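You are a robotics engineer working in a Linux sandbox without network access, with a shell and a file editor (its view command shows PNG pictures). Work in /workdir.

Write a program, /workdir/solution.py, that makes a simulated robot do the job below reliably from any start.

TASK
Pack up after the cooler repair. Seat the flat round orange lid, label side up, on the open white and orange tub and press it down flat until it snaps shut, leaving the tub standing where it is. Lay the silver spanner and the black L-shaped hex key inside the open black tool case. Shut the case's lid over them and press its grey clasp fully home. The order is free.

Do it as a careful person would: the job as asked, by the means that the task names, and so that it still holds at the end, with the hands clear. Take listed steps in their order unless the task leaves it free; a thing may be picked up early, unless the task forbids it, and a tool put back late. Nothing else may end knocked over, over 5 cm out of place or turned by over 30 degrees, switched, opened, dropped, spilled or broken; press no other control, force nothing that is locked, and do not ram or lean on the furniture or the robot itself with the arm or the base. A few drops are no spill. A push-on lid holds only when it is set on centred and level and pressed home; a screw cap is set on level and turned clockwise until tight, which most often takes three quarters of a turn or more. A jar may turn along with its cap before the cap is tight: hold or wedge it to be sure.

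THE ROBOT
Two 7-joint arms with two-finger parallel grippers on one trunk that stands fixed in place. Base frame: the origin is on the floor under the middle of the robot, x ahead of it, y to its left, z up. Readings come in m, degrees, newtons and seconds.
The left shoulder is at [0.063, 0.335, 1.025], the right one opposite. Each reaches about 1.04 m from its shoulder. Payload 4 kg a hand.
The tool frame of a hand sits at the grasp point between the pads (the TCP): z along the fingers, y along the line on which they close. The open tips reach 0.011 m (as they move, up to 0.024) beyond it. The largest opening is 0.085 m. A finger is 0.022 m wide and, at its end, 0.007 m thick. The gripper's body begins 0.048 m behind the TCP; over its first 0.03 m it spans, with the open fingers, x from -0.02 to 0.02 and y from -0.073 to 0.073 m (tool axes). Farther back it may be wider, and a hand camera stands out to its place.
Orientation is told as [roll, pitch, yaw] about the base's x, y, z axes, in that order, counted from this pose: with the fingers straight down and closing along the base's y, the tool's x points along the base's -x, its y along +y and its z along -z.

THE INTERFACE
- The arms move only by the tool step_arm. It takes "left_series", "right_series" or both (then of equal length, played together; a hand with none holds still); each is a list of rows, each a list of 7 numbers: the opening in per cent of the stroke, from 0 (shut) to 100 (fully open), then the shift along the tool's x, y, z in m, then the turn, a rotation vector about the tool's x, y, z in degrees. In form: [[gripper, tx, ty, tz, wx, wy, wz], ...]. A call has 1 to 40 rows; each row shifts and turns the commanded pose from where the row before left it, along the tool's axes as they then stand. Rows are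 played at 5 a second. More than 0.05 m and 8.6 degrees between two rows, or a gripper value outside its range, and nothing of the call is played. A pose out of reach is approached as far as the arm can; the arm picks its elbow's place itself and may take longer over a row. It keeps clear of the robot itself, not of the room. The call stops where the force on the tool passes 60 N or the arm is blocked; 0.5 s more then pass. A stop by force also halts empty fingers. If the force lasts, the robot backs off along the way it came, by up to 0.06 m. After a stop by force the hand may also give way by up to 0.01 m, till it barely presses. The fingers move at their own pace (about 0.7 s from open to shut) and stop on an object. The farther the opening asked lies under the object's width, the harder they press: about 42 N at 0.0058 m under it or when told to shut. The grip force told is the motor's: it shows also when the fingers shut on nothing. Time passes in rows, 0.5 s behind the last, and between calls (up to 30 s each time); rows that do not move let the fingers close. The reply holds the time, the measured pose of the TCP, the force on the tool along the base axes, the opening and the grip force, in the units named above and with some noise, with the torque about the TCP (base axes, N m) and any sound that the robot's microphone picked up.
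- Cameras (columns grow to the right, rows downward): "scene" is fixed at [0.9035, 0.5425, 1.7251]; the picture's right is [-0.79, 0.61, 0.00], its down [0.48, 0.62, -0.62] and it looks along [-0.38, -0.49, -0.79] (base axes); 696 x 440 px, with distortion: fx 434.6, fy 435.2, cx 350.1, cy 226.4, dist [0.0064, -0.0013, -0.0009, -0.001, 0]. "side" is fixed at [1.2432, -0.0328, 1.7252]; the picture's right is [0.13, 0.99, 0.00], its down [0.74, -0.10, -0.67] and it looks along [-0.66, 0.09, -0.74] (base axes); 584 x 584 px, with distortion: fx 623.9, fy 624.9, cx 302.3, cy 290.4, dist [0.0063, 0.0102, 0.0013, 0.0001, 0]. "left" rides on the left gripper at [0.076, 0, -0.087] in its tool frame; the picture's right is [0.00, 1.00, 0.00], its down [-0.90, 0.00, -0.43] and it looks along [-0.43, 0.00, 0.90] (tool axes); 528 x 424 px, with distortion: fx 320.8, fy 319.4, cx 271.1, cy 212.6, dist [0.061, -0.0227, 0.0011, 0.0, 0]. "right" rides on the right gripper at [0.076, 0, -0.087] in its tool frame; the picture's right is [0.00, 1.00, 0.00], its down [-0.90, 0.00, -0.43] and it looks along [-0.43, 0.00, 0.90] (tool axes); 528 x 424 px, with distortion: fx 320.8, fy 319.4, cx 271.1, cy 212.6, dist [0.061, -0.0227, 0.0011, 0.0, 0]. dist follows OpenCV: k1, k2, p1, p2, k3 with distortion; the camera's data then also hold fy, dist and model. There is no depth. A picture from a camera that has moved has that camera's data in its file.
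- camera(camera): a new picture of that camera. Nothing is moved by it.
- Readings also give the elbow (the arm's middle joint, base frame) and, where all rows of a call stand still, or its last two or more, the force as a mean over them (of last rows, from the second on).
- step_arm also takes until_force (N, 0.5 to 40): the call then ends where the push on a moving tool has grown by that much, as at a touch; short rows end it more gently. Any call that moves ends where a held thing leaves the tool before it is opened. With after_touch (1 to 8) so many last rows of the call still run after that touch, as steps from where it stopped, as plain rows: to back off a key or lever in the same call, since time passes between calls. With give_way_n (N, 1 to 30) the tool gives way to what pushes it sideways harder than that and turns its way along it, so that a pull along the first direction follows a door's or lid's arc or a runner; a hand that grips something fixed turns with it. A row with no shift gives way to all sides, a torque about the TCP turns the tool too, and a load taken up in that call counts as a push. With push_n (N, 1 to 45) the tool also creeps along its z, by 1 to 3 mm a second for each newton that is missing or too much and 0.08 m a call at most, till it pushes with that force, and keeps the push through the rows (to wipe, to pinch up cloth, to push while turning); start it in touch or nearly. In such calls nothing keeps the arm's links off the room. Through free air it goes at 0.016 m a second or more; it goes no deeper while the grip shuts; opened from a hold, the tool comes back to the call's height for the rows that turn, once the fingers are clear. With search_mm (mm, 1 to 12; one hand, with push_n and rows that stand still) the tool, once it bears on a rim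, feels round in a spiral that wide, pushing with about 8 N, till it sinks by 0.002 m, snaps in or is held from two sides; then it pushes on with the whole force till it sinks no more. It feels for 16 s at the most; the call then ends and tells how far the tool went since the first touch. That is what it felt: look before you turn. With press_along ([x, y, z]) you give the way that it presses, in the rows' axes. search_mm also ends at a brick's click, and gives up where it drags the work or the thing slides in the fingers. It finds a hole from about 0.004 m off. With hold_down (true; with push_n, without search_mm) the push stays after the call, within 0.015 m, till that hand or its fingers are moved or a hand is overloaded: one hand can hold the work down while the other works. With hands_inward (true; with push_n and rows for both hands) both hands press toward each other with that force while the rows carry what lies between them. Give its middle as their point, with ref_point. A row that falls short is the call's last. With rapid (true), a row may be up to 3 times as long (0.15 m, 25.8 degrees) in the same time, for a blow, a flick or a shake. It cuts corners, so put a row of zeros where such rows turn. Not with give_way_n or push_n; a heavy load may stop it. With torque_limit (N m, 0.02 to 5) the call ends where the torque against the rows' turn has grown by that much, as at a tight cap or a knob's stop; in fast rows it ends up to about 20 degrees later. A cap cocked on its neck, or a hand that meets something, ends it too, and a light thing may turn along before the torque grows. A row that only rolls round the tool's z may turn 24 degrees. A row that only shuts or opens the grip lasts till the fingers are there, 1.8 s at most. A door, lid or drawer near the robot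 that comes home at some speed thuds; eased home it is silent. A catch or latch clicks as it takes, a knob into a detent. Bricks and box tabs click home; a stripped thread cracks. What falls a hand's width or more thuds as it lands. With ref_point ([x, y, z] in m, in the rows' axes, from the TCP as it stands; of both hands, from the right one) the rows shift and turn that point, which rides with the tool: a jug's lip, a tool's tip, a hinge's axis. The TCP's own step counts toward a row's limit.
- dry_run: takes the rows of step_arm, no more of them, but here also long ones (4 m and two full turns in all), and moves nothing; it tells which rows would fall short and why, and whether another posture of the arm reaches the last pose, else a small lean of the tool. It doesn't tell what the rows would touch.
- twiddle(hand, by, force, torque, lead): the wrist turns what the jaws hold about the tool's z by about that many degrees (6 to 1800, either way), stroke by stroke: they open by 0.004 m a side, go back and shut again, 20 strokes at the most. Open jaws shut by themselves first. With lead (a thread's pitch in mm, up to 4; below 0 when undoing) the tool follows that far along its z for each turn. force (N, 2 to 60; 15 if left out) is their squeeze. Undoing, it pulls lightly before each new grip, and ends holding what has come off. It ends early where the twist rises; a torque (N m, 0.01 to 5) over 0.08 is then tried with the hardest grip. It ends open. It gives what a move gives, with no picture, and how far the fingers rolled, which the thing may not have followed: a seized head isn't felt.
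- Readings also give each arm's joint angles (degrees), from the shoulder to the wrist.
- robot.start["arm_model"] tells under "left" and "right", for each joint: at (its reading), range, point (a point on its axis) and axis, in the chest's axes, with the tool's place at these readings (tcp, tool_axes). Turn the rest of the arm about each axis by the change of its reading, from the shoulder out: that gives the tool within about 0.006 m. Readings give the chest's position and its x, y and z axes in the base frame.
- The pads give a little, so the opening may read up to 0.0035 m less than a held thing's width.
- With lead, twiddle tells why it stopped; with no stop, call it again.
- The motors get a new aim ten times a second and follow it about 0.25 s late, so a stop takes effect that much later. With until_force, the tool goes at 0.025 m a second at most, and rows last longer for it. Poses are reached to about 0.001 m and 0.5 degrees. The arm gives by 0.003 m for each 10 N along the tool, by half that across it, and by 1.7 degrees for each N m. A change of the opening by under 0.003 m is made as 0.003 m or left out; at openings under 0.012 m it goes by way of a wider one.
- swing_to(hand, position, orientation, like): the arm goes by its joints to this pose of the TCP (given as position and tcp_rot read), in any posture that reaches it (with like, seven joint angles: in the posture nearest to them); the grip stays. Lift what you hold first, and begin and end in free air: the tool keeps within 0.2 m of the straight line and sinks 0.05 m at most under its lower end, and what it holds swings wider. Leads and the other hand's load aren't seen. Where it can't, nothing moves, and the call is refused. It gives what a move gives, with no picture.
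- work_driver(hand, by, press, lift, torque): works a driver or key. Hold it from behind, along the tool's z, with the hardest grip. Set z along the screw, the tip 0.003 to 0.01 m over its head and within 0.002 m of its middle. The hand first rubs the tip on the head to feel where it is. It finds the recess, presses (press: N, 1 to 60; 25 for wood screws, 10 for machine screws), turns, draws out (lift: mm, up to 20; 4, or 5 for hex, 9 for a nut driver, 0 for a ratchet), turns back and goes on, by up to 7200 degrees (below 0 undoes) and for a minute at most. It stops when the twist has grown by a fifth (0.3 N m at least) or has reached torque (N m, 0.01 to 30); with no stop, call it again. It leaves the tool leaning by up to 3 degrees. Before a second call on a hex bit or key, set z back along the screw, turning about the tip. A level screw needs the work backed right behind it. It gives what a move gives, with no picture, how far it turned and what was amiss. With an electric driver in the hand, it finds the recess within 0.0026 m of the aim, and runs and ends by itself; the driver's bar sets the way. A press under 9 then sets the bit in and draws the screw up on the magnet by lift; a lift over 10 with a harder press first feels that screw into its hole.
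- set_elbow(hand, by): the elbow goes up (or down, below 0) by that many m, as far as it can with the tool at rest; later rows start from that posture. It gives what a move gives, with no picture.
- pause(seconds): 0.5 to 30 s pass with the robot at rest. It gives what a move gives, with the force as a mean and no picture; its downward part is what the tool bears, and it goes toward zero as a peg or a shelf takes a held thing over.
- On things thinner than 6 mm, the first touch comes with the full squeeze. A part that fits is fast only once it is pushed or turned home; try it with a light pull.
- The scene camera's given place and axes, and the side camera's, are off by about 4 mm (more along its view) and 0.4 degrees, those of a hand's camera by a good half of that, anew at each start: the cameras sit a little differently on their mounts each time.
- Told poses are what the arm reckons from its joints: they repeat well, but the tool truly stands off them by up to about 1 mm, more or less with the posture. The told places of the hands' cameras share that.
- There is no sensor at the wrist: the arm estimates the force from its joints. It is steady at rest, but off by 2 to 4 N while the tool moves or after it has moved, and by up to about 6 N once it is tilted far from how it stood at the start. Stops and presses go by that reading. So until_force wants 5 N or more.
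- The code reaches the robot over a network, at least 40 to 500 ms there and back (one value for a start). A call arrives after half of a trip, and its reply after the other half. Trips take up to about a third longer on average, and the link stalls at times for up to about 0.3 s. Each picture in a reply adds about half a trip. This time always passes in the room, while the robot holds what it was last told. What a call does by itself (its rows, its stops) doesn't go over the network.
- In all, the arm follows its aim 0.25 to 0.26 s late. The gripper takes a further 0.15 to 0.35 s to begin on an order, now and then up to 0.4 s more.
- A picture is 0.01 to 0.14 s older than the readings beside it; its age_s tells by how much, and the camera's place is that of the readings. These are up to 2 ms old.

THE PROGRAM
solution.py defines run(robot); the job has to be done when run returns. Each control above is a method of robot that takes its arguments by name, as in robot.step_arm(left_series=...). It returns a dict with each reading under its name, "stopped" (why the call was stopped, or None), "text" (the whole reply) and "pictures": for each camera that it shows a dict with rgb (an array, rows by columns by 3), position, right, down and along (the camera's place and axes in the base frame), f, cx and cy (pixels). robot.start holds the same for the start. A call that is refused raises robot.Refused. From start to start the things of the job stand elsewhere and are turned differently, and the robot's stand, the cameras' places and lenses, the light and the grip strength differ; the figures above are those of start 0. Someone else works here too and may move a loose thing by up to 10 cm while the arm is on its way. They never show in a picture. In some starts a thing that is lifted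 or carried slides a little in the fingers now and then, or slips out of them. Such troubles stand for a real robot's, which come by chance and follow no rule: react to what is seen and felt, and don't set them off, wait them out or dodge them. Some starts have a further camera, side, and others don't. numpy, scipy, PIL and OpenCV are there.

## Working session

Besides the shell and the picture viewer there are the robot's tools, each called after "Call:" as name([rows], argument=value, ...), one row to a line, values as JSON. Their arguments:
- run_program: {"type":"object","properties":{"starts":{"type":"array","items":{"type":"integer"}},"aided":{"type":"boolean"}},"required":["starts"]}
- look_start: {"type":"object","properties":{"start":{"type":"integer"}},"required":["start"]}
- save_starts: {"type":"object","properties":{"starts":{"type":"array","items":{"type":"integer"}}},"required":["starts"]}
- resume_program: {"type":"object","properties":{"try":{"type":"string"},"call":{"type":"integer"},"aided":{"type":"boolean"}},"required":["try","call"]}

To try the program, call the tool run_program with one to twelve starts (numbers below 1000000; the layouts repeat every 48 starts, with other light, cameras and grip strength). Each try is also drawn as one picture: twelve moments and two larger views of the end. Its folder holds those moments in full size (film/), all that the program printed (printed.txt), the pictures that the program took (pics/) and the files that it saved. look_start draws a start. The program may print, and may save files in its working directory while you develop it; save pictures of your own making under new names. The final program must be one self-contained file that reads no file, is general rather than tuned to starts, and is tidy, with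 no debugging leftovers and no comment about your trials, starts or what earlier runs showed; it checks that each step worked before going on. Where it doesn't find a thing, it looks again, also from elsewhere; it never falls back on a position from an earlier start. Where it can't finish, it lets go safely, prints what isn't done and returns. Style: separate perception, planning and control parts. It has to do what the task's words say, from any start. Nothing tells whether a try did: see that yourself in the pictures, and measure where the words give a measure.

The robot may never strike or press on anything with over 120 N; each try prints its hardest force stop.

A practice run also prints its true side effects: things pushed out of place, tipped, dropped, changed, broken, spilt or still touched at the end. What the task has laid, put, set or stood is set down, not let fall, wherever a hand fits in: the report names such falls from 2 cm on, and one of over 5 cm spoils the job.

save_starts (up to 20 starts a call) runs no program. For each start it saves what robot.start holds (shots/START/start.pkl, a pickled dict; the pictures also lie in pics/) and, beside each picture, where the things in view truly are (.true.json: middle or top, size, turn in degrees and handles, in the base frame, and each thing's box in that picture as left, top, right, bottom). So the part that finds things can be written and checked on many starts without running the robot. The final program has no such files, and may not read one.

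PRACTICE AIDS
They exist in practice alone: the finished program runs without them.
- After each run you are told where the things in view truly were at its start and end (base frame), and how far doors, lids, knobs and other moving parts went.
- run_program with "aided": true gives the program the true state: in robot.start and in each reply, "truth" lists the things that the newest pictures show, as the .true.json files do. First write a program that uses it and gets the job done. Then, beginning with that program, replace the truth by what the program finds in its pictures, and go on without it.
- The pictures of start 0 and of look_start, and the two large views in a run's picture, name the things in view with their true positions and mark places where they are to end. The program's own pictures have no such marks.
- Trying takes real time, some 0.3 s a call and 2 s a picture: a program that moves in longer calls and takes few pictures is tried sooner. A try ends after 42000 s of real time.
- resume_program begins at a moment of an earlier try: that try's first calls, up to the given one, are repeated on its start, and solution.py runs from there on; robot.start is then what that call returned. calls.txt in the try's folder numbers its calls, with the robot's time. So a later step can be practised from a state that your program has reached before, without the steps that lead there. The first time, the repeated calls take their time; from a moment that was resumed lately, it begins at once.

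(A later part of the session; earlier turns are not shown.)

```bash
cd /workdir && sed -n 480,920p src/p3*.py
```

```text
        faces = [np.sign((pose.p - case.origin) @ case.axes[:, 0] - hinge) for pose in (a, b)]
        for side, gap in itertools.product((1, -1), (0.06, 0.09, 0.125)):
            corners = [case.at(hinge + 0.6 * gap * face, side * (Case.HALF[1] + gap), height) for face in faces]
            yield [a.p, *corners, b.p]
        starts = [a.p] + [case.at(hinge - 0.12, y, height) for y in (-0.06, 0.06)]
        for start, up, down in itertools.product(starts, rises(a.R), rises(b.R)):
            yield [a.p, start, start + up, b.p + down, b.p]


def fall_risk(bench, corners):
    """What a slip on this way would cost: a thing that falls far may bounce off the bench."""
    points = np.linspace(corners[:-1], corners[1:], 8)
    heights = points[..., 2] - BENCH
    near_edge = np.clip(1 - bench.depth(points) / (0.04 + 0.5 * heights), 0, 1.5)
    return (0.5 + 5 * heights + 30 * near_edge ** 2).mean(0) @ np.linalg.norm(np.diff(corners, axis=0), axis=1)


def turning_along(corners, R, angle):
    """Poses at these points that turn evenly about the vertical, from R on by the angle."""
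    lengths = np.cumsum(np.linalg.norm(np.diff(corners, axis=0, prepend=corners[:1]), axis=1) + 1e-6)
    return [Pose(p, yawed(angle * length / lengths[-1]) @ R) for p, length in zip(corners, lengths)]


def tool_place_options(planner, scene, hand, tool, grip, places, level, costs_of):
    """Ways to carry the lifted tool to one of the places, whose level is given, and to lay it flat there."""
    arm, other_arm = planner.arms[hand], planner.other_arm(hand)
    now = arm.forward(planner.postures[hand])[0]
    lifted = shifted(now, (lifted_tool(tool, grip).p[2] - now.p[2]) * UP)
    drawn_in = shifted(lifted, 0.07 * heading(yaw_of(arm.shoulder - now.p)))
    holding = dict(opening=tool_opening(tool.kind), touches=("bench", "case", "case handle", "clasp"),
                   load=tool_load(tool, grip), begun=True)
    for spin in range(0, 360, 15):
        R = yawed(spin) @ grip.R
        angle = wrapped(yaw_of(R[:, 1]) - yaw_of(now.R[:, 1]))
        poses = [Pose(p, R) for p in places + yawed(spin) @ (grip.p - tool.origin) + (level - tool.level) * UP]
        stretch = arm.stretch(poses)
        outlines = places[:, None] + (tool.outline() - tool.origin) @ yawed(spin).T
        costs = costs_of(outlines, tool.yaw + spin) + 15 * np.maximum(stretch - 0.68, 0) + abs(angle) / 400
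        likely = [i for i in np.argsort(costs) if np.isfinite(costs[i]) and stretch[i] < planner.LONGEST - 0.01][:60]
        if not likely:
            continue
        rooms = planner.hand_gaps(Option(0, hand, [], **holding), [poses[i] for i in likely], other_arm).min(0)
        for _, i in sorted(zip(costs[likely] + planner.crowding(rooms), likely))[:min(2, sum(rooms > 0))]:
            over = shifted(poses[i], (CARRY_HEIGHT - level) * UP)
            for start in (lifted, drawn_in):
                for corners in carrying_ways(scene.case, start, over):
                    way = [now, *turning_along(np.array(corners), yawed(-angle) @ R, angle)]
                    yield Option(costs[i] + fall_risk(scene.bench, np.array([now.p, *corners])), hand,
                                 [*way, poses[i], over, backed_off(over, 0.08)], laid=tool.put(places[i], spin),
                                 **holding)


def room_between(outlines, tools):
    """How far each outline is from the nearest of these tools."""
    taken = np.vstack([tool.outline() for tool in tools] + [np.zeros(3)])
    return np.linalg.norm(outlines[:, :, None] - taken, axis=-1).min((1, 2))


def room_on_bench(outlines, scene, kind):
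    """How far each outline of this kind of tool is from the bench's edge and from all that is on the bench."""
    rooms = [block.distance(outlines).min(1) for block in scene.standing() + scene.clutter]
    others = [other for other in scene.tools.values() if other.kind is not kind]
    return np.min([*rooms, room_between(outlines, others), scene.bench.depth(outlines).min(1)], axis=0)


def stowing_options(planner, scene, hand, tool, grip):
    """Places on the case's floor, clear of its walls and of the tool that lies there."""
    case, stowed = scene.case, scene.stowed.values()
    spots = np.array(list(itertools.product(np.linspace(-0.06, 0.06, 9), np.linspace(-0.09, 0.09, 13), [0])))
    places = case.at(spots)

    def costs_of(outlines, _):
        to_walls, to_tools = case.room_inside(outlines), room_between(outlines, stowed)
        costs = (30 * np.maximum(0.04 - to_walls, 0) + 20 * np.maximum(0.055 - to_tools, 0) + 2 * (to_tools < 0.032)
                 + 6 * np.maximum(0.02 - spots[:, 0], 0) + 4 * np.maximum(0.16 - scene.bench.depth(places), 0)
                 + (0 if stowed else 4 * np.maximum(0.045 - np.abs(spots[:, 1]), 0)))
        return np.where(to_walls < 0.018, np.inf, costs)

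    return tool_place_options(planner, scene, hand, tool, grip, places, Case.FLOOR, costs_of)


def relay_options(planner, scene, hand, tool, grip):
    """Free places on the bench from which the hand nearer to the case can take the tool."""
    shoulder = min((arm.shoulder for arm in planner.arms.values()), key=lambda p: level_gap(p, scene.case.origin))
    places = work_area(0.0, 0.03).reshape(-1, 3)
    places = places[np.linalg.norm((places - shoulder)[:, :2], axis=1) < 0.66]
    away = (places - shoulder)[:, :2]

    def costs_of(outlines, yaw):
        room = room_on_bench(outlines, scene, tool.kind)
        costs = (20 * np.maximum(0.06 - room, 0) + 5 * np.maximum(np.linalg.norm(away, axis=1) - 0.52, 0)
                 + np.abs(wrapped(yaw - yaw_of(away.T), 180)) / 90)
        return np.where(room < 0.03, np.inf, costs)

    return tool_place_options(planner, scene, hand, tool, grip, places, 0.0, costs_of)


def plan_tool_transfer(planner, scene, tool, placing):
    """A grip on the tool with which it can also be laid down in one of placing's ways."""
    def places(option, planner):
        return placing(planner, scene, option.hand, tool, option.poses[1])

    def reaches_places(option):
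        return planner.within_reach(option) and next(places(option, planner), None) is not None

    found = []
    for grip in itertools.islice(planner.plans(filter(reaches_places, tool_grip_options(tool, scene))), 16):
        if found and (grip.cost + 0.9 > min(found)[0] or len(found) > 3 and min(found)[0] < 4):
            break
        later = planner.supposing(grip.hand, grip.postures[-1])
        place = later.best(places(grip, later))
        if place:
            found.append((grip.cost + place.cost, len(found), grip))
    return min(found)[2] if found else None


RAKE_OPENING = 0.04


def raking_options(planner, scene, tool):
    """The open finger tips come down behind the tool and draw it sideways toward the arm."""
    for hand, far, lean in itertools.product(HANDS, (0.09, 0.06, 0.035), (20, 30, 40, 48)):
        outward = tool.axes[:, 1] * np.sign(tool.axes[:, 1] @ (tool.origin - planner.arms[hand].shoulder))
        if room_on_bench(tool.outline()[None] - far * outward, scene, tool.kind) > 0.025:
            R = tool_axes(leaning(lean, yaw_of(outward)), outward)
            behind = tool.kind.grip_width / 2 + 0.012
            down, drawn = (tip_on(tool.origin + x * outward + 0.001 * UP, R, RAKE_OPENING) for x in (behind, -far))
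            above = shifted(down, 0.02 * UP)
            off = shifted(drawn, 0.012 * outward + 0.015 * UP)
            yield Option(lean / 50 + 15 * (0.09 - far), hand,
                         [backed_off(above, 0.1), above, down, drawn, off, backed_off(off, 0.1)],
                         RAKE_OPENING, ("bench",))


def sweeping_options(planner, scene, tool):
    """A finger tip passes just over the case's wall, and pushes the tool's upper end sideways."""
    case, outline = scene.case, tool.outline()
    if not scene.may_lean(tool):
        return
    borne = max(outline[case.is_over_wall(outline, 0.002)], key=lambda point: level_gap(point, tool.origin))
    borne = on_bench(*(0.9 * borne + 0.1 * tool.origin)[:2], Case.WALL + 0.0025)
    inward = tool.axes[:, 1] * np.sign(tool.axes[:, 1] @ (case.origin - borne))
    for extra, way in ((0, inward), (1, -inward)):
        stroke = [borne - 0.03 * way, borne + 0.05 * way]
        for option in stroke_options(planner, stroke, ("case",), swivels=WIDE_SWIVELS):
            option.cost += extra
            yield option


def freeing_options(planner, scene, tool):
    """A finger tip bears on the tool near one end, and draws it to where it has room and is in reach."""
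    def room(outlines):
        return room_on_bench(outlines, scene, tool.kind)

    shifts = np.vstack([far * heading(np.arange(0, 360, 20)) for far in np.arange(0.03, 0.18, 0.02)])
    start, *rooms = (room(tool.outline() + part * shifts[:, None]) for part in (0, 0.33, 0.66, 1))
    reach = np.min([np.linalg.norm((tool.origin + shifts - arm.shoulder)[:, :2], axis=1)
                    for arm in planner.arms.values()], axis=0)
    costs = 40 * np.maximum(0.045 - rooms[-1], 0) + 4 * np.linalg.norm(shifts, axis=1) + 10 * np.maximum(reach - 0.6, 0)
    costs[(rooms[-1] < 0.012) | (np.min(rooms, axis=0) < np.minimum(start, 0.015) - 0.002)] = np.inf
    for point, i in itertools.product(tool.near_ends(), np.argsort(costs)[:min(5, np.isfinite(costs).sum())]):
        for option in stroke_options(planner, [point, point + shifts[i]], ("bench",), swivels=WIDE_SWIVELS):
            option.cost += costs[i] + 30 * max(0.04 - room(point[None, None])[0], 0)
            yield option


# ---------------------------------------------------------------- ways to shut the case

STRADDLE_OPENING = 0.046


def straddle_poses(case, side, z, radius, flip):
    """The open fingers take the lid's side edge between them, lower it and draw out from under it."""
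    outward = side * case.axes[:, 1]
    nearly_shut = np.degrees((0.003 + 0.014 / np.hypot(z[0], z[1])) / radius)
    openings = np.linspace(np.mean(Case.STAYS_OPEN), nearly_shut, 11)
    poses = []
    for opening, play, depth in zip(openings, [0.017, 0.008] + [0] * 9, [0.028] + [0.02] * 10):
        along, _, over = case.lid_axes(opening).T
        edge = case.at(Case.HINGE) + radius * along + Case.HALF[1] * outward - 0.002 * over
        y = unit(np.cross(z, along))
        y *= np.sign(y @ over)
        tips = edge + np.outer([-play, STRADDLE_OPENING - play], y) + depth * z
        tips -= max(((tips - edge) @ outward).max() + 0.01, 0) * outward    # both have to reach in past the edge
        tcp = tips.mean(0) - tip_reach(STRADDLE_OPENING) * z
        poses.append(Pose(tcp, np.column_stack([np.cross(flip * y, z), flip * y, z])))
    sliding_off = shifted(poses[-1], 0.026 * outward)
    return [backed_off(poses[0], 0.09), *poses, sliding_off, backed_off(sliding_off, 0.08)], openings


def lowering_options(case):
    body = hand_balls(STRADDLE_OPENING)[FINGER_BALLS:]
    for side, lean, swivel, radius, flip in itertools.product(
            (1, -1), (42, 52, 62), (0, -18, 18, -35, 35), (0.17, 0.13, 0.1), (1, -1)):
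        z = leaning(lean, case.yaw - side * 90 + swivel)
        poses, openings = straddle_poses(case, side, z, radius, flip)
        balls = carried(body, poses[1:-2])
        room = min((case.lid(opening).distance(b[:, :3]) - b[:, 3]).min() for opening, b in zip(openings, balls))
        if room > 0.004:
            for hand in HANDS:
                yield Option(abs(lean - 55) / 40 + (swivel / 40) ** 2 + 8 * (0.17 - radius), hand, poses,
                             STRADDLE_OPENING, ("case", "case handle"), Case.LIDS)


PINCH_OPENING = 0.043


def clasp_pose(case, R, out, up):
    """The pose in which the finger tips' edge toward the case is this far out and up from the clasp's pivot."""
    ahead = case.axes[:, 0]
    side = np.sign(R[:, 0] @ ahead) * FINGER_HALF_WIDTH * R[:, 0]
    return Pose(case.at(Case.CLASP) + out * ahead + up * UP + side - tip_reach(0.02) * R[:, 2], R)


def clasp_axes(case, lean, side):
    return tool_axes(leaning(lean, case.yaw), side * case.axes[:, 0])


def clasp_lift(case, lean, side):
    """The fingers come down beside the open flap, pinch it, and raise it along its arc."""
    R, slope = clasp_axes(case, lean, side), np.tan(np.radians(max(lean, 0)))
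    out = max(0.0195 + 0.007 * slope, 0.007 + 0.03 * slope)
    up = 2 * FINGER_HALF_WIDTH * sin(max(-lean, 0)) - 0.008     # the tips' lower edge just clears the bench
    arc = [clasp_pose(case, R, out - 0.025 * (1 - cos(t)), up + 0.025 * sin(t)) for t in range(0, 51, 10)]
    return [shifted(arc[0], 0.035 * UP), *arc]


def clasp_push(case, lean, side):
    """Where the shut fingers stand before the raised flap, too low to ride over it."""
    return clasp_pose(case, clasp_axes(case, lean, side), 0.04, 0.013)


def clasp_options(case):
    for hand, lean, side in itertools.product(HANDS, (0, -12, -24, 10, 18, 24, 29), (1, -1)):
        lift, push = clasp_lift(case, lean, side), clasp_push(case, lean, side)
        hover = backed_off(lift[1], 0.1)
        poses = [hover, *lift, shifted(push, 0.006 * case.axes[:, 0]), shifted(push, -0.024 * case.axes[:, 0])]
        slant = abs(lean - side * 21)   # of the camera's sight of the flap
        cost = (max(lean, 0) / 22) ** 2 + abs(lean) / 60 + 0.4 * (lean < 0) + (slant / 60) ** 2
        yield Option(cost, hand, poses, PINCH_OPENING, ("bench", "clasp"), ("case", *Case.LIDS), lean=lean, side=side)


def holding_poses(case, back, R):
    touch = tip_on(case.at(-back, 0, Case.TOP), R)
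    return [backed_off(touch, 0.1), shifted(touch, 0.015 * UP), touch]


def holding_options(planner, hand, case):
    """The other hand's finger tips hold the shut lid down, in line with the clasp."""
    for back in (0.01, 0.04, 0.06):
        point = case.at(-back, 0, Case.TOP)
        for cost, R in fingertip_axes(planner, hand, point, (0, 20, 33, 45, 54), WIDE_SWIVELS):
            yield Option(0.6 * cost + 5 * back, hand, holding_poses(case, back, R),
                         touches=("case", *Case.LIDS), back=back)


def plan_clasping(planner, case):
    """A way for one hand at the clasp that leaves the other room to hold the case."""
    found = []
    for pinch in itertools.islice(planner.plans(clasp_options(case)), 5):
        if found and pinch.cost + 0.8 > min(found)[0]:
            break
        hold = plan_holding(planner, pinch, case)
        if hold:
            found.append((pinch.cost + hold.cost, len(found), pinch))
    return min(found)[2] if found else None


def plan_holding(planner, pinch, case):
    later = planner.supposing(pinch.hand, pinch.postures[0]).reserving(pinch)
    return later.best(holding_options(planner, other_hand(pinch.hand), case))


DRAG_OPENING = 0.06


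def case_drag_options(planner, case, shift):
    """Both finger tips, wide apart, bear on the shut case and slide it without turning it."""
    top = case.at(0, 0, Case.TOP)
    for hand, lean, swivel in itertools.product(HANDS, (0, 20, 32, 42, 50), (0, -30, 30)):
        outward = yaw_of(top - planner.arms[hand].shoulder) + swivel
        down = tip_on(top, tool_axes(leaning(lean, outward), heading(outward)), DRAG_OPENING)
        there = shifted(down, shift)
        yield Option(lean / 50 + abs(swivel) / 200, hand,
                     [backed_off(down, 0.11), shifted(down, 0.015 * UP), down, there, shifted(there, 0.03 * UP),
                      backed_off(there, 0.11)], DRAG_OPENING, ("case", *Case.LIDS))


def plan_case_shift(planner, scene):
    """The least shift of the case that brings its clasp within easy reach; None if there is none.

    A stiff clasp is brought nearer, where both arms push harder.
    """
    case, others = scene.case, scene.standing(but=("case", "clasp")) + scene.clutter
    inward = yaw_of(on_bench(0.2, 0) - case.origin)

    def room(shift):
        points = case.at(np.mgrid[-0.1:0.135:0.029, -0.165:0.135:0.029, :1].reshape(3, -1).T) + shift
        return min(*(block.distance(points).min() for block in others), scene.bench.depth(points).min() + 0.03)

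    found, least_room = [], min(0.015, room(np.zeros(3)) - 0.002)
    for far, swivel in [(0, 0), *itertools.product((0.04, 0.08, 0.12, 0.16), (0, -40, 40))]:
        shift = far * heading(inward + swivel)
        if found and min(found)[0] < 2.6 + 6 * far:
            break
        if min(room(part * shift) for part in (0.33, 0.66, 1)) > least_room:
            there = case.put(*(case.origin + shift)[:2], case.yaw)
            pinch = plan_clasping(planner.with_blocks(there.blocks()), there)
            if pinch:
                firmness = min(planner.arms[pinch.hand].firmest_push(there.at(Case.CLASP)),
                               planner.arms[other_hand(pinch.hand)].firmest_push(there.origin))
                weakness = 0.4 * max(55 - firmness, 0) * scene.clasp_is_stiff
                found.append((pinch.cost + weakness + 6 * far + (far > 0), tuple(shift)))
    return np.array(min(found)[1]) if found else None


# ---------------------------------------------------------------- ways to put the lid on the tub

OVER_EDGE = 0.028   # the lid's middle stays this far inside the bench's edge
LID_BITE, LID_OPENING = 0.012, 0.038
LID_PROBES = 0.03 * heading(np.arange(45, 360, 90))     # where its height is felt, from its middle


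def lid_grip_pose(bench, lid, yaw, roll):
    """Level fingers, one over the other, on the rim that juts over the bench's edge."""
    z = heading(bench.yaw + yaw)
    tips = lid - (LID_RADIUS - LID_BITE) * heading(bench.yaw + np.clip(yaw, -27, 27))
    tips[2] = BENCH + 0.0058
    return Pose(tips - tip_reach(LID_HEIGHT) * z, np.column_stack([np.cross(roll * UP, z), roll * UP, z]))


def rolling_over(pose):
    """The hand turns half round its fingers, with its camera going over the top."""
    return [Pose(pose.p, pose.R @ yawed(angle * np.sign(pose.R[2, 1]))) for angle in (90, 180)]


def lid_grip_options(bench, lid, upturned):
    inward = bench.axes[:, 0]
    for hand, yaw, roll in itertools.product(HANDS, (0, *range(15, 76, 10), *range(-15, -76, -10)), (1, -1)):
        grip = lid_grip_pose(bench, lid, yaw, roll)
        lifted = [shifted(grip, up * UP + far * inward) for up, far in ((0.024, 0), (0.06, 0.02), (0.095, 0.05))]
        if upturned:
            lifted += rolling_over(lifted[-1])
        yield Option((max(abs(yaw) - 35, 0) / 25) ** 2, hand, [backed_off(grip, 0.05), grip, *lifted],
                     LID_OPENING, ("bench",), ("lid",))


def label_in_hand(lid, upturned, grip):
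    """The middle of the lid's label in the axes of the hand that grips it."""
    return np.array([*(lid - grip.p)[:2], LID_HEIGHT / 2 * (-1 if upturned else 1)]) @ grip.R


def lid_load(in_hand):
    """Balls for the lid, whose label's middle is at in_hand in the tool's axes."""
    angles = np.arange(0, 360, 30)
    centres = in_hand * (1, 0, 1) + 0.051 * np.column_stack([cos(angles), 0 * angles, sin(angles)])
    return np.column_stack([centres, np.full(len(centres), 0.009)])


def lid_place_poses(tub, in_hand, R):
    """The lid is laid on the rim as near the middle as the lower finger lets it, then pushed on."""
    z, tip = R[:, 2], tip_reach(LID_HEIGHT)
    aside = np.clip(abs(in_hand[0]) - FINGER_HALF_WIDTH, 0, TUB_RADIUS)
    short = np.sqrt((TUB_RADIUS + 0.005) ** 2 - aside ** 2) - (in_hand[2] - tip)
    laid = Pose(tub - short * z - R @ (in_hand * (1, 0, 1)) + (LID_HEIGHT / 2 + 0.0007) * UP, R)
    pushed = Pose(tub - (LID_RADIUS - 0.002 + tip_reach(0)) * z + 0.003 * UP, R)
    before = shifted(pushed, -(short + 0.018) * z - 0.006 * UP)     # the tipped lid's near edge rises as it goes
    above = shifted(laid, 0.025 * UP)
    return [shifted(above, 0.045 * UP - 0.125 * z), above, laid, backed_off(laid, 0.035), before, pushed,
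            shifted(before, 0.04 * UP - 0.05 * z)]


def lid_place_options(hand, tub, in_hand, R):
    for spin in range(-180, 180, 12):
        yield Option(abs(spin) / 200, hand, lid_place_poses(tub, in_hand, yawed(spin) @ R), LID_OPENING,
                     ("tub",), load=lid_load(in_hand))


def lid_return_options(bench, hand, in_hand, R):
    """Ways to lay the held lid back on the bench's edge; failing that, to let it go just over the bench."""
    for spin, roll, y in itertools.product(range(-180, 180, 15), (0, 180), np.arange(-0.4, 0.5, 0.07)):
        axes = yawed(spin) @ R @ yawed(roll)
        to_middle = axes @ (in_hand * (1, 0, 1))
        over_edge = unit(to_middle - tip_reach(LID_HEIGHT) * axes[:, 2]) @ bench.axes[:, 0] > cos(30)
        cost, depth, height = (0, OVER_EDGE, 0.0058) if over_edge else (3, 0.12, 0.052)
        middle = on_bench(0, y, height) + (depth - bench.depth(on_bench(0, y))) * bench.axes[:, 0]
        down = Pose(middle - to_middle, axes)
        if bench.holds(middle + 0.07 * bench.axes[:, 1]):
            yield Option(cost + roll / 120 + abs(spin) / 200, hand,
                         [shifted(down, 0.09 * UP + 0.05 * bench.axes[:, 0]), shifted(down, 0.024 * UP), down,
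                          backed_off(down, 0.05)], LID_OPENING, ("bench",), load=lid_load(in_hand))


def lid_press_options(planner, lid):
    points = [lid, *(lid + 1.4 * LID_PROBES), lid]
    return stroke_options(planner, points, ("lid", "tub"), (0, 12, 22, 31, 38, 45, 52, 60))


def plan_watching(planner, placing, tub, avoid=()):
    """A place for the other hand's camera that sees the tub and the lid that is brought to it."""
    watcher = other_hand(placing.hand)
    options = viewing_options(planner.supposing(placing.hand, placing.postures[0]), tub, [watcher], avoid)
    return planner.reserving(placing).best(options)


def plan_lid_grip(planner, scene, lid):
    """A grip on the lid, as it juts over the edge at this place, from which it can be taken to the tub."""
    found = []
    for grip in itertools.islice(planner.plans(lid_grip_options(scene.bench, lid, scene.lid_upturned)), 6):
        if found and grip.cost + 0.5 > min(found)[0]:
            break
        later = planner.supposing(grip.hand, grip.postures[-1]).with_blocks({"lid": None})
        in_hand = label_in_hand(lid, scene.lid_upturned, grip.poses[1])
        place = later.best(lid_place_options(grip.hand, scene.tub, in_hand, grip.poses[-1].R))
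        if place:
            found.append((grip.cost + place.cost, len(found), grip))
    if not found:
        return None
    total, _, grip = min(found)
    grip.cost = total
    return grip


def plan_lid_slide(planner, scene):
    """The place on the bench's edge to which the lid can be slid, and from which it can be taken."""
    bench, lid = scene.bench, scene.lid
    in_the_way = scene.standing(but=("lid",)) + scene.clutter
    nearest = lid - (bench.depth(lid) - OVER_EDGE) * bench.axes[:, 0]
    found = []
    for aside in (0, 0.04, -0.04, 0.08, -0.08, 0.13, -0.13, 0.18, -0.18):
        goal = nearest + aside * bench.axes[:, 1]
        if found and min(found)[0] < 1.6 + 4 * abs(aside):
            break
        rooms = np.min([block.distance(np.linspace(lid, goal, 12)) for block in in_the_way], axis=0)
        if bench.holds(goal + 0.07 * bench.axes[:, 1]) and rooms.min() > min(LID_RADIUS + 0.004, rooms[0] - 0.002):
            grip = plan_lid_grip(planner, scene, goal)
            if grip:
                found.append((grip.cost + 4 * abs(aside), tuple(goal)))
    return np.array(min(found)[1]) if found else None
```

```bash
cd /workdir && sed -n 1,450p src/p4*.py
```

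```text
# ================================================================ control

class Setback(Exception):
    """A step did not go as planned. It may be tried again after a new look."""


class Unseen(Setback):
    """A thing that is needed is not in the pictures."""


class Knock(Unseen):
    """An arm has met something in what was taken for free air."""


def planned(plan, purpose):
    if plan is None:
        raise Setback(f"no way to {purpose}")
    return plan


def seen(thing, name):
    if thing is None:
        raise Unseen(f"the {name} is not seen")
    return thing


class Body:
    """The robot's arms, grippers and cameras, with the last readings and each hand's aim."""
    FAST, BRISK, SLOW, CREEPING = 0.035, 0.018, 0.008, 0.003    # metres a row

    def __init__(self, robot):
        self.robot, self.readings, self.sounds = robot, robot.start, []
        self.arms = {hand: Arm(robot.start, hand) for hand in HANDS}
        self.aims = {hand: self.pose(hand) for hand in HANDS}
        self.openings = dict.fromkeys(HANDS, STROKE)
        self.fixed_cameras = [name for name in robot.start["pictures"] if name not in HANDS]
        self.mounts = defaultdict(lambda: Mount(np.zeros(3), 0.55))     # as told, until a picture shows better
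        for camera, picture in robot.start["pictures"].items():
            self.learn_mount(camera, picture)

    def pose(self, hand):
        turned = Rotation.from_euler("xyz", self.readings[hand + "_tcp_rot"], degrees=True)
        return Pose(np.array(self.readings[hand + "_position"]), turned.as_matrix() @ FINGERS_DOWN)

    def posture(self, hand):
        return np.radians(self.readings[hand + "_joint angles"])

    def width(self, hand):
        return self.readings[hand + "_grip_width"]

    def force(self, hand):
        return np.array(self.readings[hand + "_wrist_force"])

    def is_at(self, hand, goal, slack=0.004):
        pose = self.pose(hand)
        return np.linalg.norm(goal.p - pose.p) < slack and np.linalg.norm(turn_between(pose.R, goal.R)) < 500 * slack

    def learn_mount(self, camera, picture):
        if camera in HANDS and self.width(camera) > STROKE - 0.001 and self.mounts[camera].quality < 0.75:
            self.mounts[camera] = max(self.mounts[camera], find_mount(picture), key=lambda mount: mount.quality)

    def picture(self, camera):
        picture = self.call("camera", camera=camera)["pictures"][camera]
        self.learn_mount(camera, picture)
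        return picture

    def balls(self):
        """Balls that fill both hands and arms as they stand."""
        hands = [carried(hand_balls(self.width(hand)), [self.pose(hand)])[0] for hand in HANDS]
        return np.vstack(hands + [self.arms[hand].link_balls(self.posture(hand)) for hand in HANDS])

    def call(self, control, **arguments):
        try:
            return getattr(self.robot, control)(**arguments)
        except self.robot.Refused as refusal:
            raise Setback(f"{control} was refused: {refusal}") from None

    def note(self, reply):
        self.readings = reply
        self.sounds += re.findall(r"heard: (\w+)", reply["text"])

    def series(self, hand, way):
        """Rows that lead through these poses with the hand's present opening."""
        grip = 100 * self.openings[hand] / STROKE
        return [[float(x) for x in (grip, *(b.p - a.p) @ a.R, *turn_between(a.R, b.R))] for a, b in zip(way, way[1:])]

    def play(self, hand, way, **how):
        """Plays the way's rows, and tells whether they ran to their end."""
        rows = self.series(hand, way)
        for first in range(0, len(rows), 40):
            self.note(self.call("step_arm", **{hand + "_series": rows[first:first + 40]}, **how))
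            if self.readings["stopped"]:
                self.aims[hand] = self.pose(hand)
                return False
        self.aims[hand] = way[-1]
        return True

    def can_follow(self, hand, poses):
        """Asks the robot whether the arm reaches all along this way from where it stands."""
        rows = self.series(hand, traced([self.aims[hand], *poses], 0.15, 30))
        return "fall short" not in self.call("dry_run", **{hand + "_series": rows[:40]})["text"]

    def follow(self, hand, poses, pace, **how):
        """Goes through the poses, and tells whether nothing stopped the hand."""
        return self.play(hand, traced([self.aims[hand], *poses], pace, min(8.0, 300 * pace)), **how)

    def stoppage(self, hand):
        """The setback that it means when a move through free air has been stopped."""
        reason = self.readings["stopped"]
        return (Setback if "held thing" in reason else Knock)(f"the {hand} arm was stopped: {reason}")

    def move(self, hand, poses, pace=FAST):
        """A move through free air, which has to arrive."""
        for slack in (0.002, 0.005):
            if not self.follow(hand, poses, pace):
                raise self.stoppage(hand)
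            if self.is_at(hand, poses[-1], slack):
                return
            self.aims[hand], poses, pace = self.pose(hand), poses[-1:], self.SLOW
        raise Setback(f"the {hand} hand fell short")

    def feel(self, hand, goal, force=6):
        """Goes gently toward the goal, and tells whether it touched something on the way."""
        return not self.follow(hand, [goal], self.CREEPING, until_force=force)

    def press(self, hand, direction, force, rows=6, **how):
        """Presses on the spot, and tells whether the arm could keep the force up."""
        along = (direction @ self.pose(hand).R).tolist()
        kept = self.play(hand, [self.aims[hand]] * (rows + 1), push_n=force, press_along=along, **how)
        self.aims[hand] = self.pose(hand)
        return kept

    def press_briefly(self, hand, direction, force):
        """From a touch, aims so deep that the arm's give makes this force, and comes back."""
        touch = self.pose(hand)
        deep = shifted(touch, force * self.arms[hand].give(touch.p) * direction)
        self.follow(hand, [deep, deep, touch], self.BRISK)

    def ease_off(self, hand, shift):
        """Leaves a thing that the hand has pressed on, without sliding along it."""
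        self.follow(hand, [shifted(self.aims[hand], shift)], self.SLOW)
        self.aims[hand] = self.pose(hand)

    def grip(self, hand, opening):
        if opening != self.openings[hand]:
            self.openings[hand] = opening
            self.play(hand, [self.aims[hand]] * 3)

    def swing(self, hand, goal, like, halvings=2):
        """Goes by the joints to the pose, in the posture nearest to like; in parts, if the whole is refused."""
        orientation = Rotation.from_matrix(goal.R @ FINGERS_DOWN).as_euler("xyz", degrees=True)
        try:
            self.note(self.call("swing_to", hand=hand, position=goal.p.tolist(), orientation=orientation.tolist(),
                                like=np.degrees(like).tolist()))
        except Setback:
            if not halvings:
                raise
            middle = (self.posture(hand) + like) / 2
            self.swing(hand, self.arms[hand].forward(middle)[0], middle, halvings - 1)
            self.swing(hand, goal, like, halvings - 1)
        if self.readings["stopped"]:
            self.aims[hand] = self.pose(hand)
            raise self.stoppage(hand)
        self.aims[hand] = goal

    def travel(self, plan):
        """Goes to the plan's first pose by the plan's route."""
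        hand, goal = plan.hand, plan.poses[0]
        if plan.load is None:
            self.grip(hand, STROKE)
        if plan.route is None:
            self.move(hand, [goal], self.FAST if plan.load is None else self.BRISK)
        else:
            for q in plan.route[:-1]:
                self.swing(hand, self.arms[hand].forward(q)[0], q)
            self.swing(hand, goal, plan.route[-1])


class Station:
    """The robot at the bench: it looks, keeps the scene up to date, and takes its hands to places."""
    VIEWPOINTS = ([("left", 0.44, 0.0)],
                  [("left", 0.58, 0.15), ("left", 0.3, 0.22), ("left", 0.36, 0.55),
                   ("right", 0.58, -0.15), ("right", 0.34, -0.62)])

    def __init__(self, robot):
        self.body, self.scene = Body(robot), Scene()
        self.at_work = {}   # for each hand, the plan to whose start it went last
        self.failed = []    # plans that ended in a setback; others are preferred
        self.searched = []  # places from which a tool was sought in vain
        self.overviews = []     # the fixed cameras' last pictures of the case

    def view(self, camera):
        picture = self.body.picture(camera)
        return View(picture, self.body.balls(), self.body.mounts[camera].shift, self.scene)

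    def planner(self):
        return Planner(self.body.arms, self.scene, {hand: self.body.posture(hand) for hand in HANDS}, self.failed)

    def go(self, plan):
        """Takes the hand to the plan's start, in a posture from which it can carry the plan out."""
        body, hand = self.body, plan.hand
        self.at_work.pop(hand, None)
        if plan.route is None and not body.can_follow(hand, plan.poses):
            planner = self.planner()
            planner.find_route(plan, planner.other_arm(hand))
        try:
            planned(plan if plan.route or body.can_follow(hand, plan.poses[:1]) else None, f"turn the {hand} arm")
            body.travel(plan)
        except Setback:
            if plan.load is None or body.width(hand) > 0.003:   # a load that slips is not the plan's fault
                self.failed.append(plan)
            raise
        if len(plan.poses) > 1:
            self.at_work[hand] = plan
        return plan

    def go_by(self, options, purpose):
        return self.go(planned(self.planner().best(options), purpose))

    def go_anyhow(self, options, purpose):
        planner, options = self.planner(), list(options)
        return self.go(planned(planner.best(options) or planner.squeezing().best(options), purpose))

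    def park(self, *hands):
        for hand in hands or sorted(HANDS, key=lambda hand: (-self.body.pose(hand).p[2].round(2), hand == "left")):
            options = parking_options(hand)
            if not self.body.is_at(hand, options[0].poses[0], 0.01):
                self.go_anyhow(options, f"draw the {hand} arm back")

    def withdraw(self):
        """After a setback: the hands let go and leave by the way they came."""
        body = self.body
        for hand, plan in list(self.at_work.items()):
            self.failed.append(plan)
            with contextlib.suppress(Setback):
                if not body.is_at(hand, plan.poses[0], 0.02):
                    if body.width(hand) > body.openings[hand] + 0.002:
                        body.grip(hand, min(body.width(hand) + 0.015, STROKE))
                    body.ease_off(hand, -0.035 * body.pose(hand).R[:, 2])
                    body.move(hand, plan.poses[:1], body.BRISK)
        self.at_work.clear()

    @contextlib.contextmanager
    def forgiving(self, is_done):
        """A setback that comes when the step's aim is met only makes the hands withdraw."""
        try:
            yield
        except Setback:
            if not is_done():
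                raise
            self.withdraw()

    def glance(self):
        """Looks over the bench from where the hands are parked."""
        self.park()
        self.take_in([self.view(hand) for hand in HANDS])

    def survey(self, thorough=False):
        """Looks over the bench from more places."""
        body, scene = self.body, self.scene
        self.park()
        views = [self.view(hand) for hand in HANDS]
        for hand, x, y in self.VIEWPOINTS[0] + self.VIEWPOINTS[1] * thorough:
            self.park(other_hand(hand))
            plan = self.planner().best([Option(0, hand, [survey_pose(y, x)], STROKE)])
            if plan:
                views.append(self.view(self.go(plan).hand))
        self.park()
        if thorough:
            views += [self.view(camera) for camera in body.fixed_cameras]
        scene.bench = seen(find_bench(views) or scene.bench, "bench")
        scene.cooler = scene.cooler or find_cooler(views, scene.bench)
        self.take_in(views)
        scene.clutter = find_clutter(views, scene.bench, scene.standing())

    def take_in(self, views):
        scene = self.scene
        others = scene.standing(but=("case", "clasp", "tub", "lid"))
        case = find_case(views, scene.bench, others, scene.case) or find_case(views, scene.bench, others)
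        if case:
            scene.move_case(case)
        scene.case_in_sight = case is not None
        scene.lid = find_lid(views, scene)
        if not scene.lid_is_on_tub():
            scene.tub = find_tub(views, scene)
        elif scene.tub is None or level_gap(scene.tub, scene.lid) > 0.03:
            scene.tub = on_bench(*scene.lid[:2], TUB_HEIGHT)
        scene.lid_upturned = scene.lid is None
        if scene.lid_upturned:
            scene.lid = find_upturned_lid(views, scene)
        known = scene.standing()
        scene.clutter = [odd for odd in scene.clutter if all(thing.distance(odd.centre) > 0.02 for thing in known)]
        tools = [find_tool(views, kind, scene) for kind in TOOLS if kind not in scene.stowed]
        scene.tools = {tool.kind: tool for tool in tools if tool}
        scene.last_known.update({kind: tool.origin for kind, tool in scene.tools.items()})

    def case(self):
        return seen(self.scene.case if self.scene.case_in_sight else None, "case")

    def check_case(self, hand):
        """Measures the case anew with this hand's camera, and tells how far off it was."""
        scene, before = self.scene, self.scene.case
        case = find_case([self.view(hand)], scene.bench, scene.standing(but=("case", "clasp")), before, True)
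        if case is None:
            raise Setback("the case is not seen from close by")
        scene.move_case(case)
        return case.moved_from(before)

    def confirm_case(self, hand):
        """The last look before the hand goes to the case."""
        if self.check_case(hand) > 0.02:
            raise Setback("the case is not where it was")
        self.scene.case_handled = True

    def case_has_left(self):
        """Whether the fixed cameras show that the case has left its place since they were last asked."""
        before, self.overviews = self.overviews, [self.view(camera) for camera in self.body.fixed_cameras]
        return any(has_left(*pair, self.scene.case) for pair in zip(before, self.overviews))

    def track_case(self, free_hand):
        """Keeps track of the case while the other hand is at work, and tells whether it has moved."""
        if not self.case_has_left():
            return False
        self.go_by(viewing_options(self.planner(), self.scene.case.origin, [free_hand]), "look at the case")
        try:
            return self.check_case(free_hand) > 0.012
        finally:
            self.park(free_hand)

    def confirm_tool(self, hand, tool, slack):
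        """The last look before the hand goes to a tool. If it lies elsewhere, the next try starts from there."""
        found = find_tool_again(self.view(hand), tool, self.scene)
        if found is None or found.moved_from(tool) > slack:
            self.scene.seen_close[tool.kind] = found
            raise Setback(f"the {tool.kind.name} is not where it was")
        found.level = tool.level
        return found

    def look_for(self, kind):
        """The tool, sought from a new side where it was last known to be, and in the case."""
        place = self.scene.last_known.get(kind, self.case().at(0.02, 0, 0))
        plan = self.go_by(viewing_options(self.planner(), place, avoid=self.searched), f"look for the {kind.name}")
        view = self.view(plan.hand)
        self.park(plan.hand)
        tool = find_stray_tool(view, kind, self.scene, place)
        if tool is None:
            self.searched.append(view.eye)
        return tool


# ---------------------------------------------------------------- the tools

def holds(body, hand, width):
    return max(width - 0.004, 0.003) < body.width(hand) < width + 0.004


def pick_tool(station, tool, plan):
    """Takes the tool up, and gives it as it lay and the pose in which it was gripped."""
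    body, hand, kind = station.body, station.go(plan).hand, tool.kind
    found = station.confirm_tool(hand, tool, 0.035 if station.scene.may_lean(tool) else 0.02)
    off_middle = plan.off_middle
    if "case" in plan.touches:      # the fingers keep their distance from the wall
        off_middle += (tool.origin - found.origin) @ found.axes[:, 0]
        station.scene.case_handled = True
    grip = tool_grip_pose(found, off_middle, *plan.slant)
    body.grip(hand, plan.opening)
    body.move(hand, [backed_off(grip, 0.02)], body.BRISK)
    if body.feel(hand, grip, 8) and not body.is_at(hand, grip, 0.002):
        raise Setback(f"the fingers met something over the {kind.name}")
    body.follow(hand, [shifted(grip, -0.004 * UP)], body.CREEPING)     # or the fingers ride up as they shut
    body.grip(hand, 0)
    if holds(body, hand, kind.grip_width):
        body.move(hand, [lifted_tool(found, grip)], body.SLOW)
    if not holds(body, hand, kind.grip_width):
        raise Setback(f"the {kind.name} is not in the fingers")
    del station.at_work[hand]
    return found, grip


def carry_tool(station, hand, tool, grip, placing):
    """Takes the lifted tool to over its place, and on to a new one if the case is moved meanwhile."""
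    body = station.body
    station.track_case(other_hand(hand))
    for _ in range(3):
        planner = station.planner()
        plans = itertools.islice(planner.plans(placing(planner, station.scene, hand, tool, grip)), 8)
        plan = next((plan for plan in plans if body.can_follow(hand, plan.poses[1:])), None)
        body.move(hand, planned(plan, f"lay the {tool.kind.name} down").poses[1:-3])
        if not station.track_case(other_hand(hand)):
            return plan
    raise Setback("the case does not stay put")


def lay_tool(body, plan, kind):
    hand, (*_, down, over, away) = plan.hand, plan.poses
    body.move(hand, [shifted(down, 0.02 * UP)], body.BRISK)
    if not holds(body, hand, kind.grip_width):
        raise Setback(f"the {kind.name} has slipped out")
    if body.feel(hand, down, 8) and not body.is_at(hand, down, 0.012):
        body.move(hand, [over], body.BRISK)
        raise Setback(f"the {kind.name} met something on its way down")
    body.grip(hand, plan.opening)
    body.move(hand, [over, away], body.BRISK)
    return plan.laid


def transfer_tool(station, tool, plan, placing):
    """Picks the tool up and lays it down by one of placing's options; if that fails, on the bench."""
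    body, hand, kind = station.body, plan.hand, tool.kind
    tool, grip = pick_tool(station, tool, plan)
    try:
        return lay_tool(body, carry_tool(station, hand, tool, grip, placing), kind)
    except Setback:
        if holds(body, hand, kind.grip_width):
            lay_tool(body, carry_tool(station, hand, tool, grip, relay_options), kind)
        raise
    finally:
        station.scene.last_known[kind] = on_bench(*body.pose(hand).p[:2])


def rake_tool(station, tool, plan):
    body, hand, (_, above, down, drawn, *away) = station.body, station.go(plan).hand, plan.poses
    station.confirm_tool(hand, tool, 0.012)
    body.grip(hand, plan.opening)
    body.move(hand, [above], body.BRISK)
    body.feel(hand, down)
    body.follow(hand, [drawn], body.SLOW, until_force=12)
    body.move(hand, away, body.BRISK)


def sweep_tool(station, tool, plan):
    body, scene, hand, (_, before, past, *away) = station.body, station.scene, station.go(plan).hand, plan.poses
    body.grip(hand, 0)
    body.move(hand, [shifted(before, 0.02 * UP)], body.BRISK)
    scene.case_handled, scene.last_known[tool.kind] = True, tool.origin
    if body.feel(hand, before, 8):
        raise Setback(f"the fingers met something beside the {tool.kind.name}")
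    body.follow(hand, [past], body.SLOW, until_force=8)
    scene.swept.append(tool)
    body.move(hand, away, body.BRISK)


def free_tool(station, tool, plan):
    """Draws the tool away from what hems it in, with a finger tip."""
    body, hand, (_, down, drawn, *away) = station.body, station.go(plan).hand, plan.poses
    body.grip(hand, 0)
    come_down_on(body, hand, shifted(down, 0.003 * UP), tool.kind.name, 0.012)
    station.scene.case_handled = True
```

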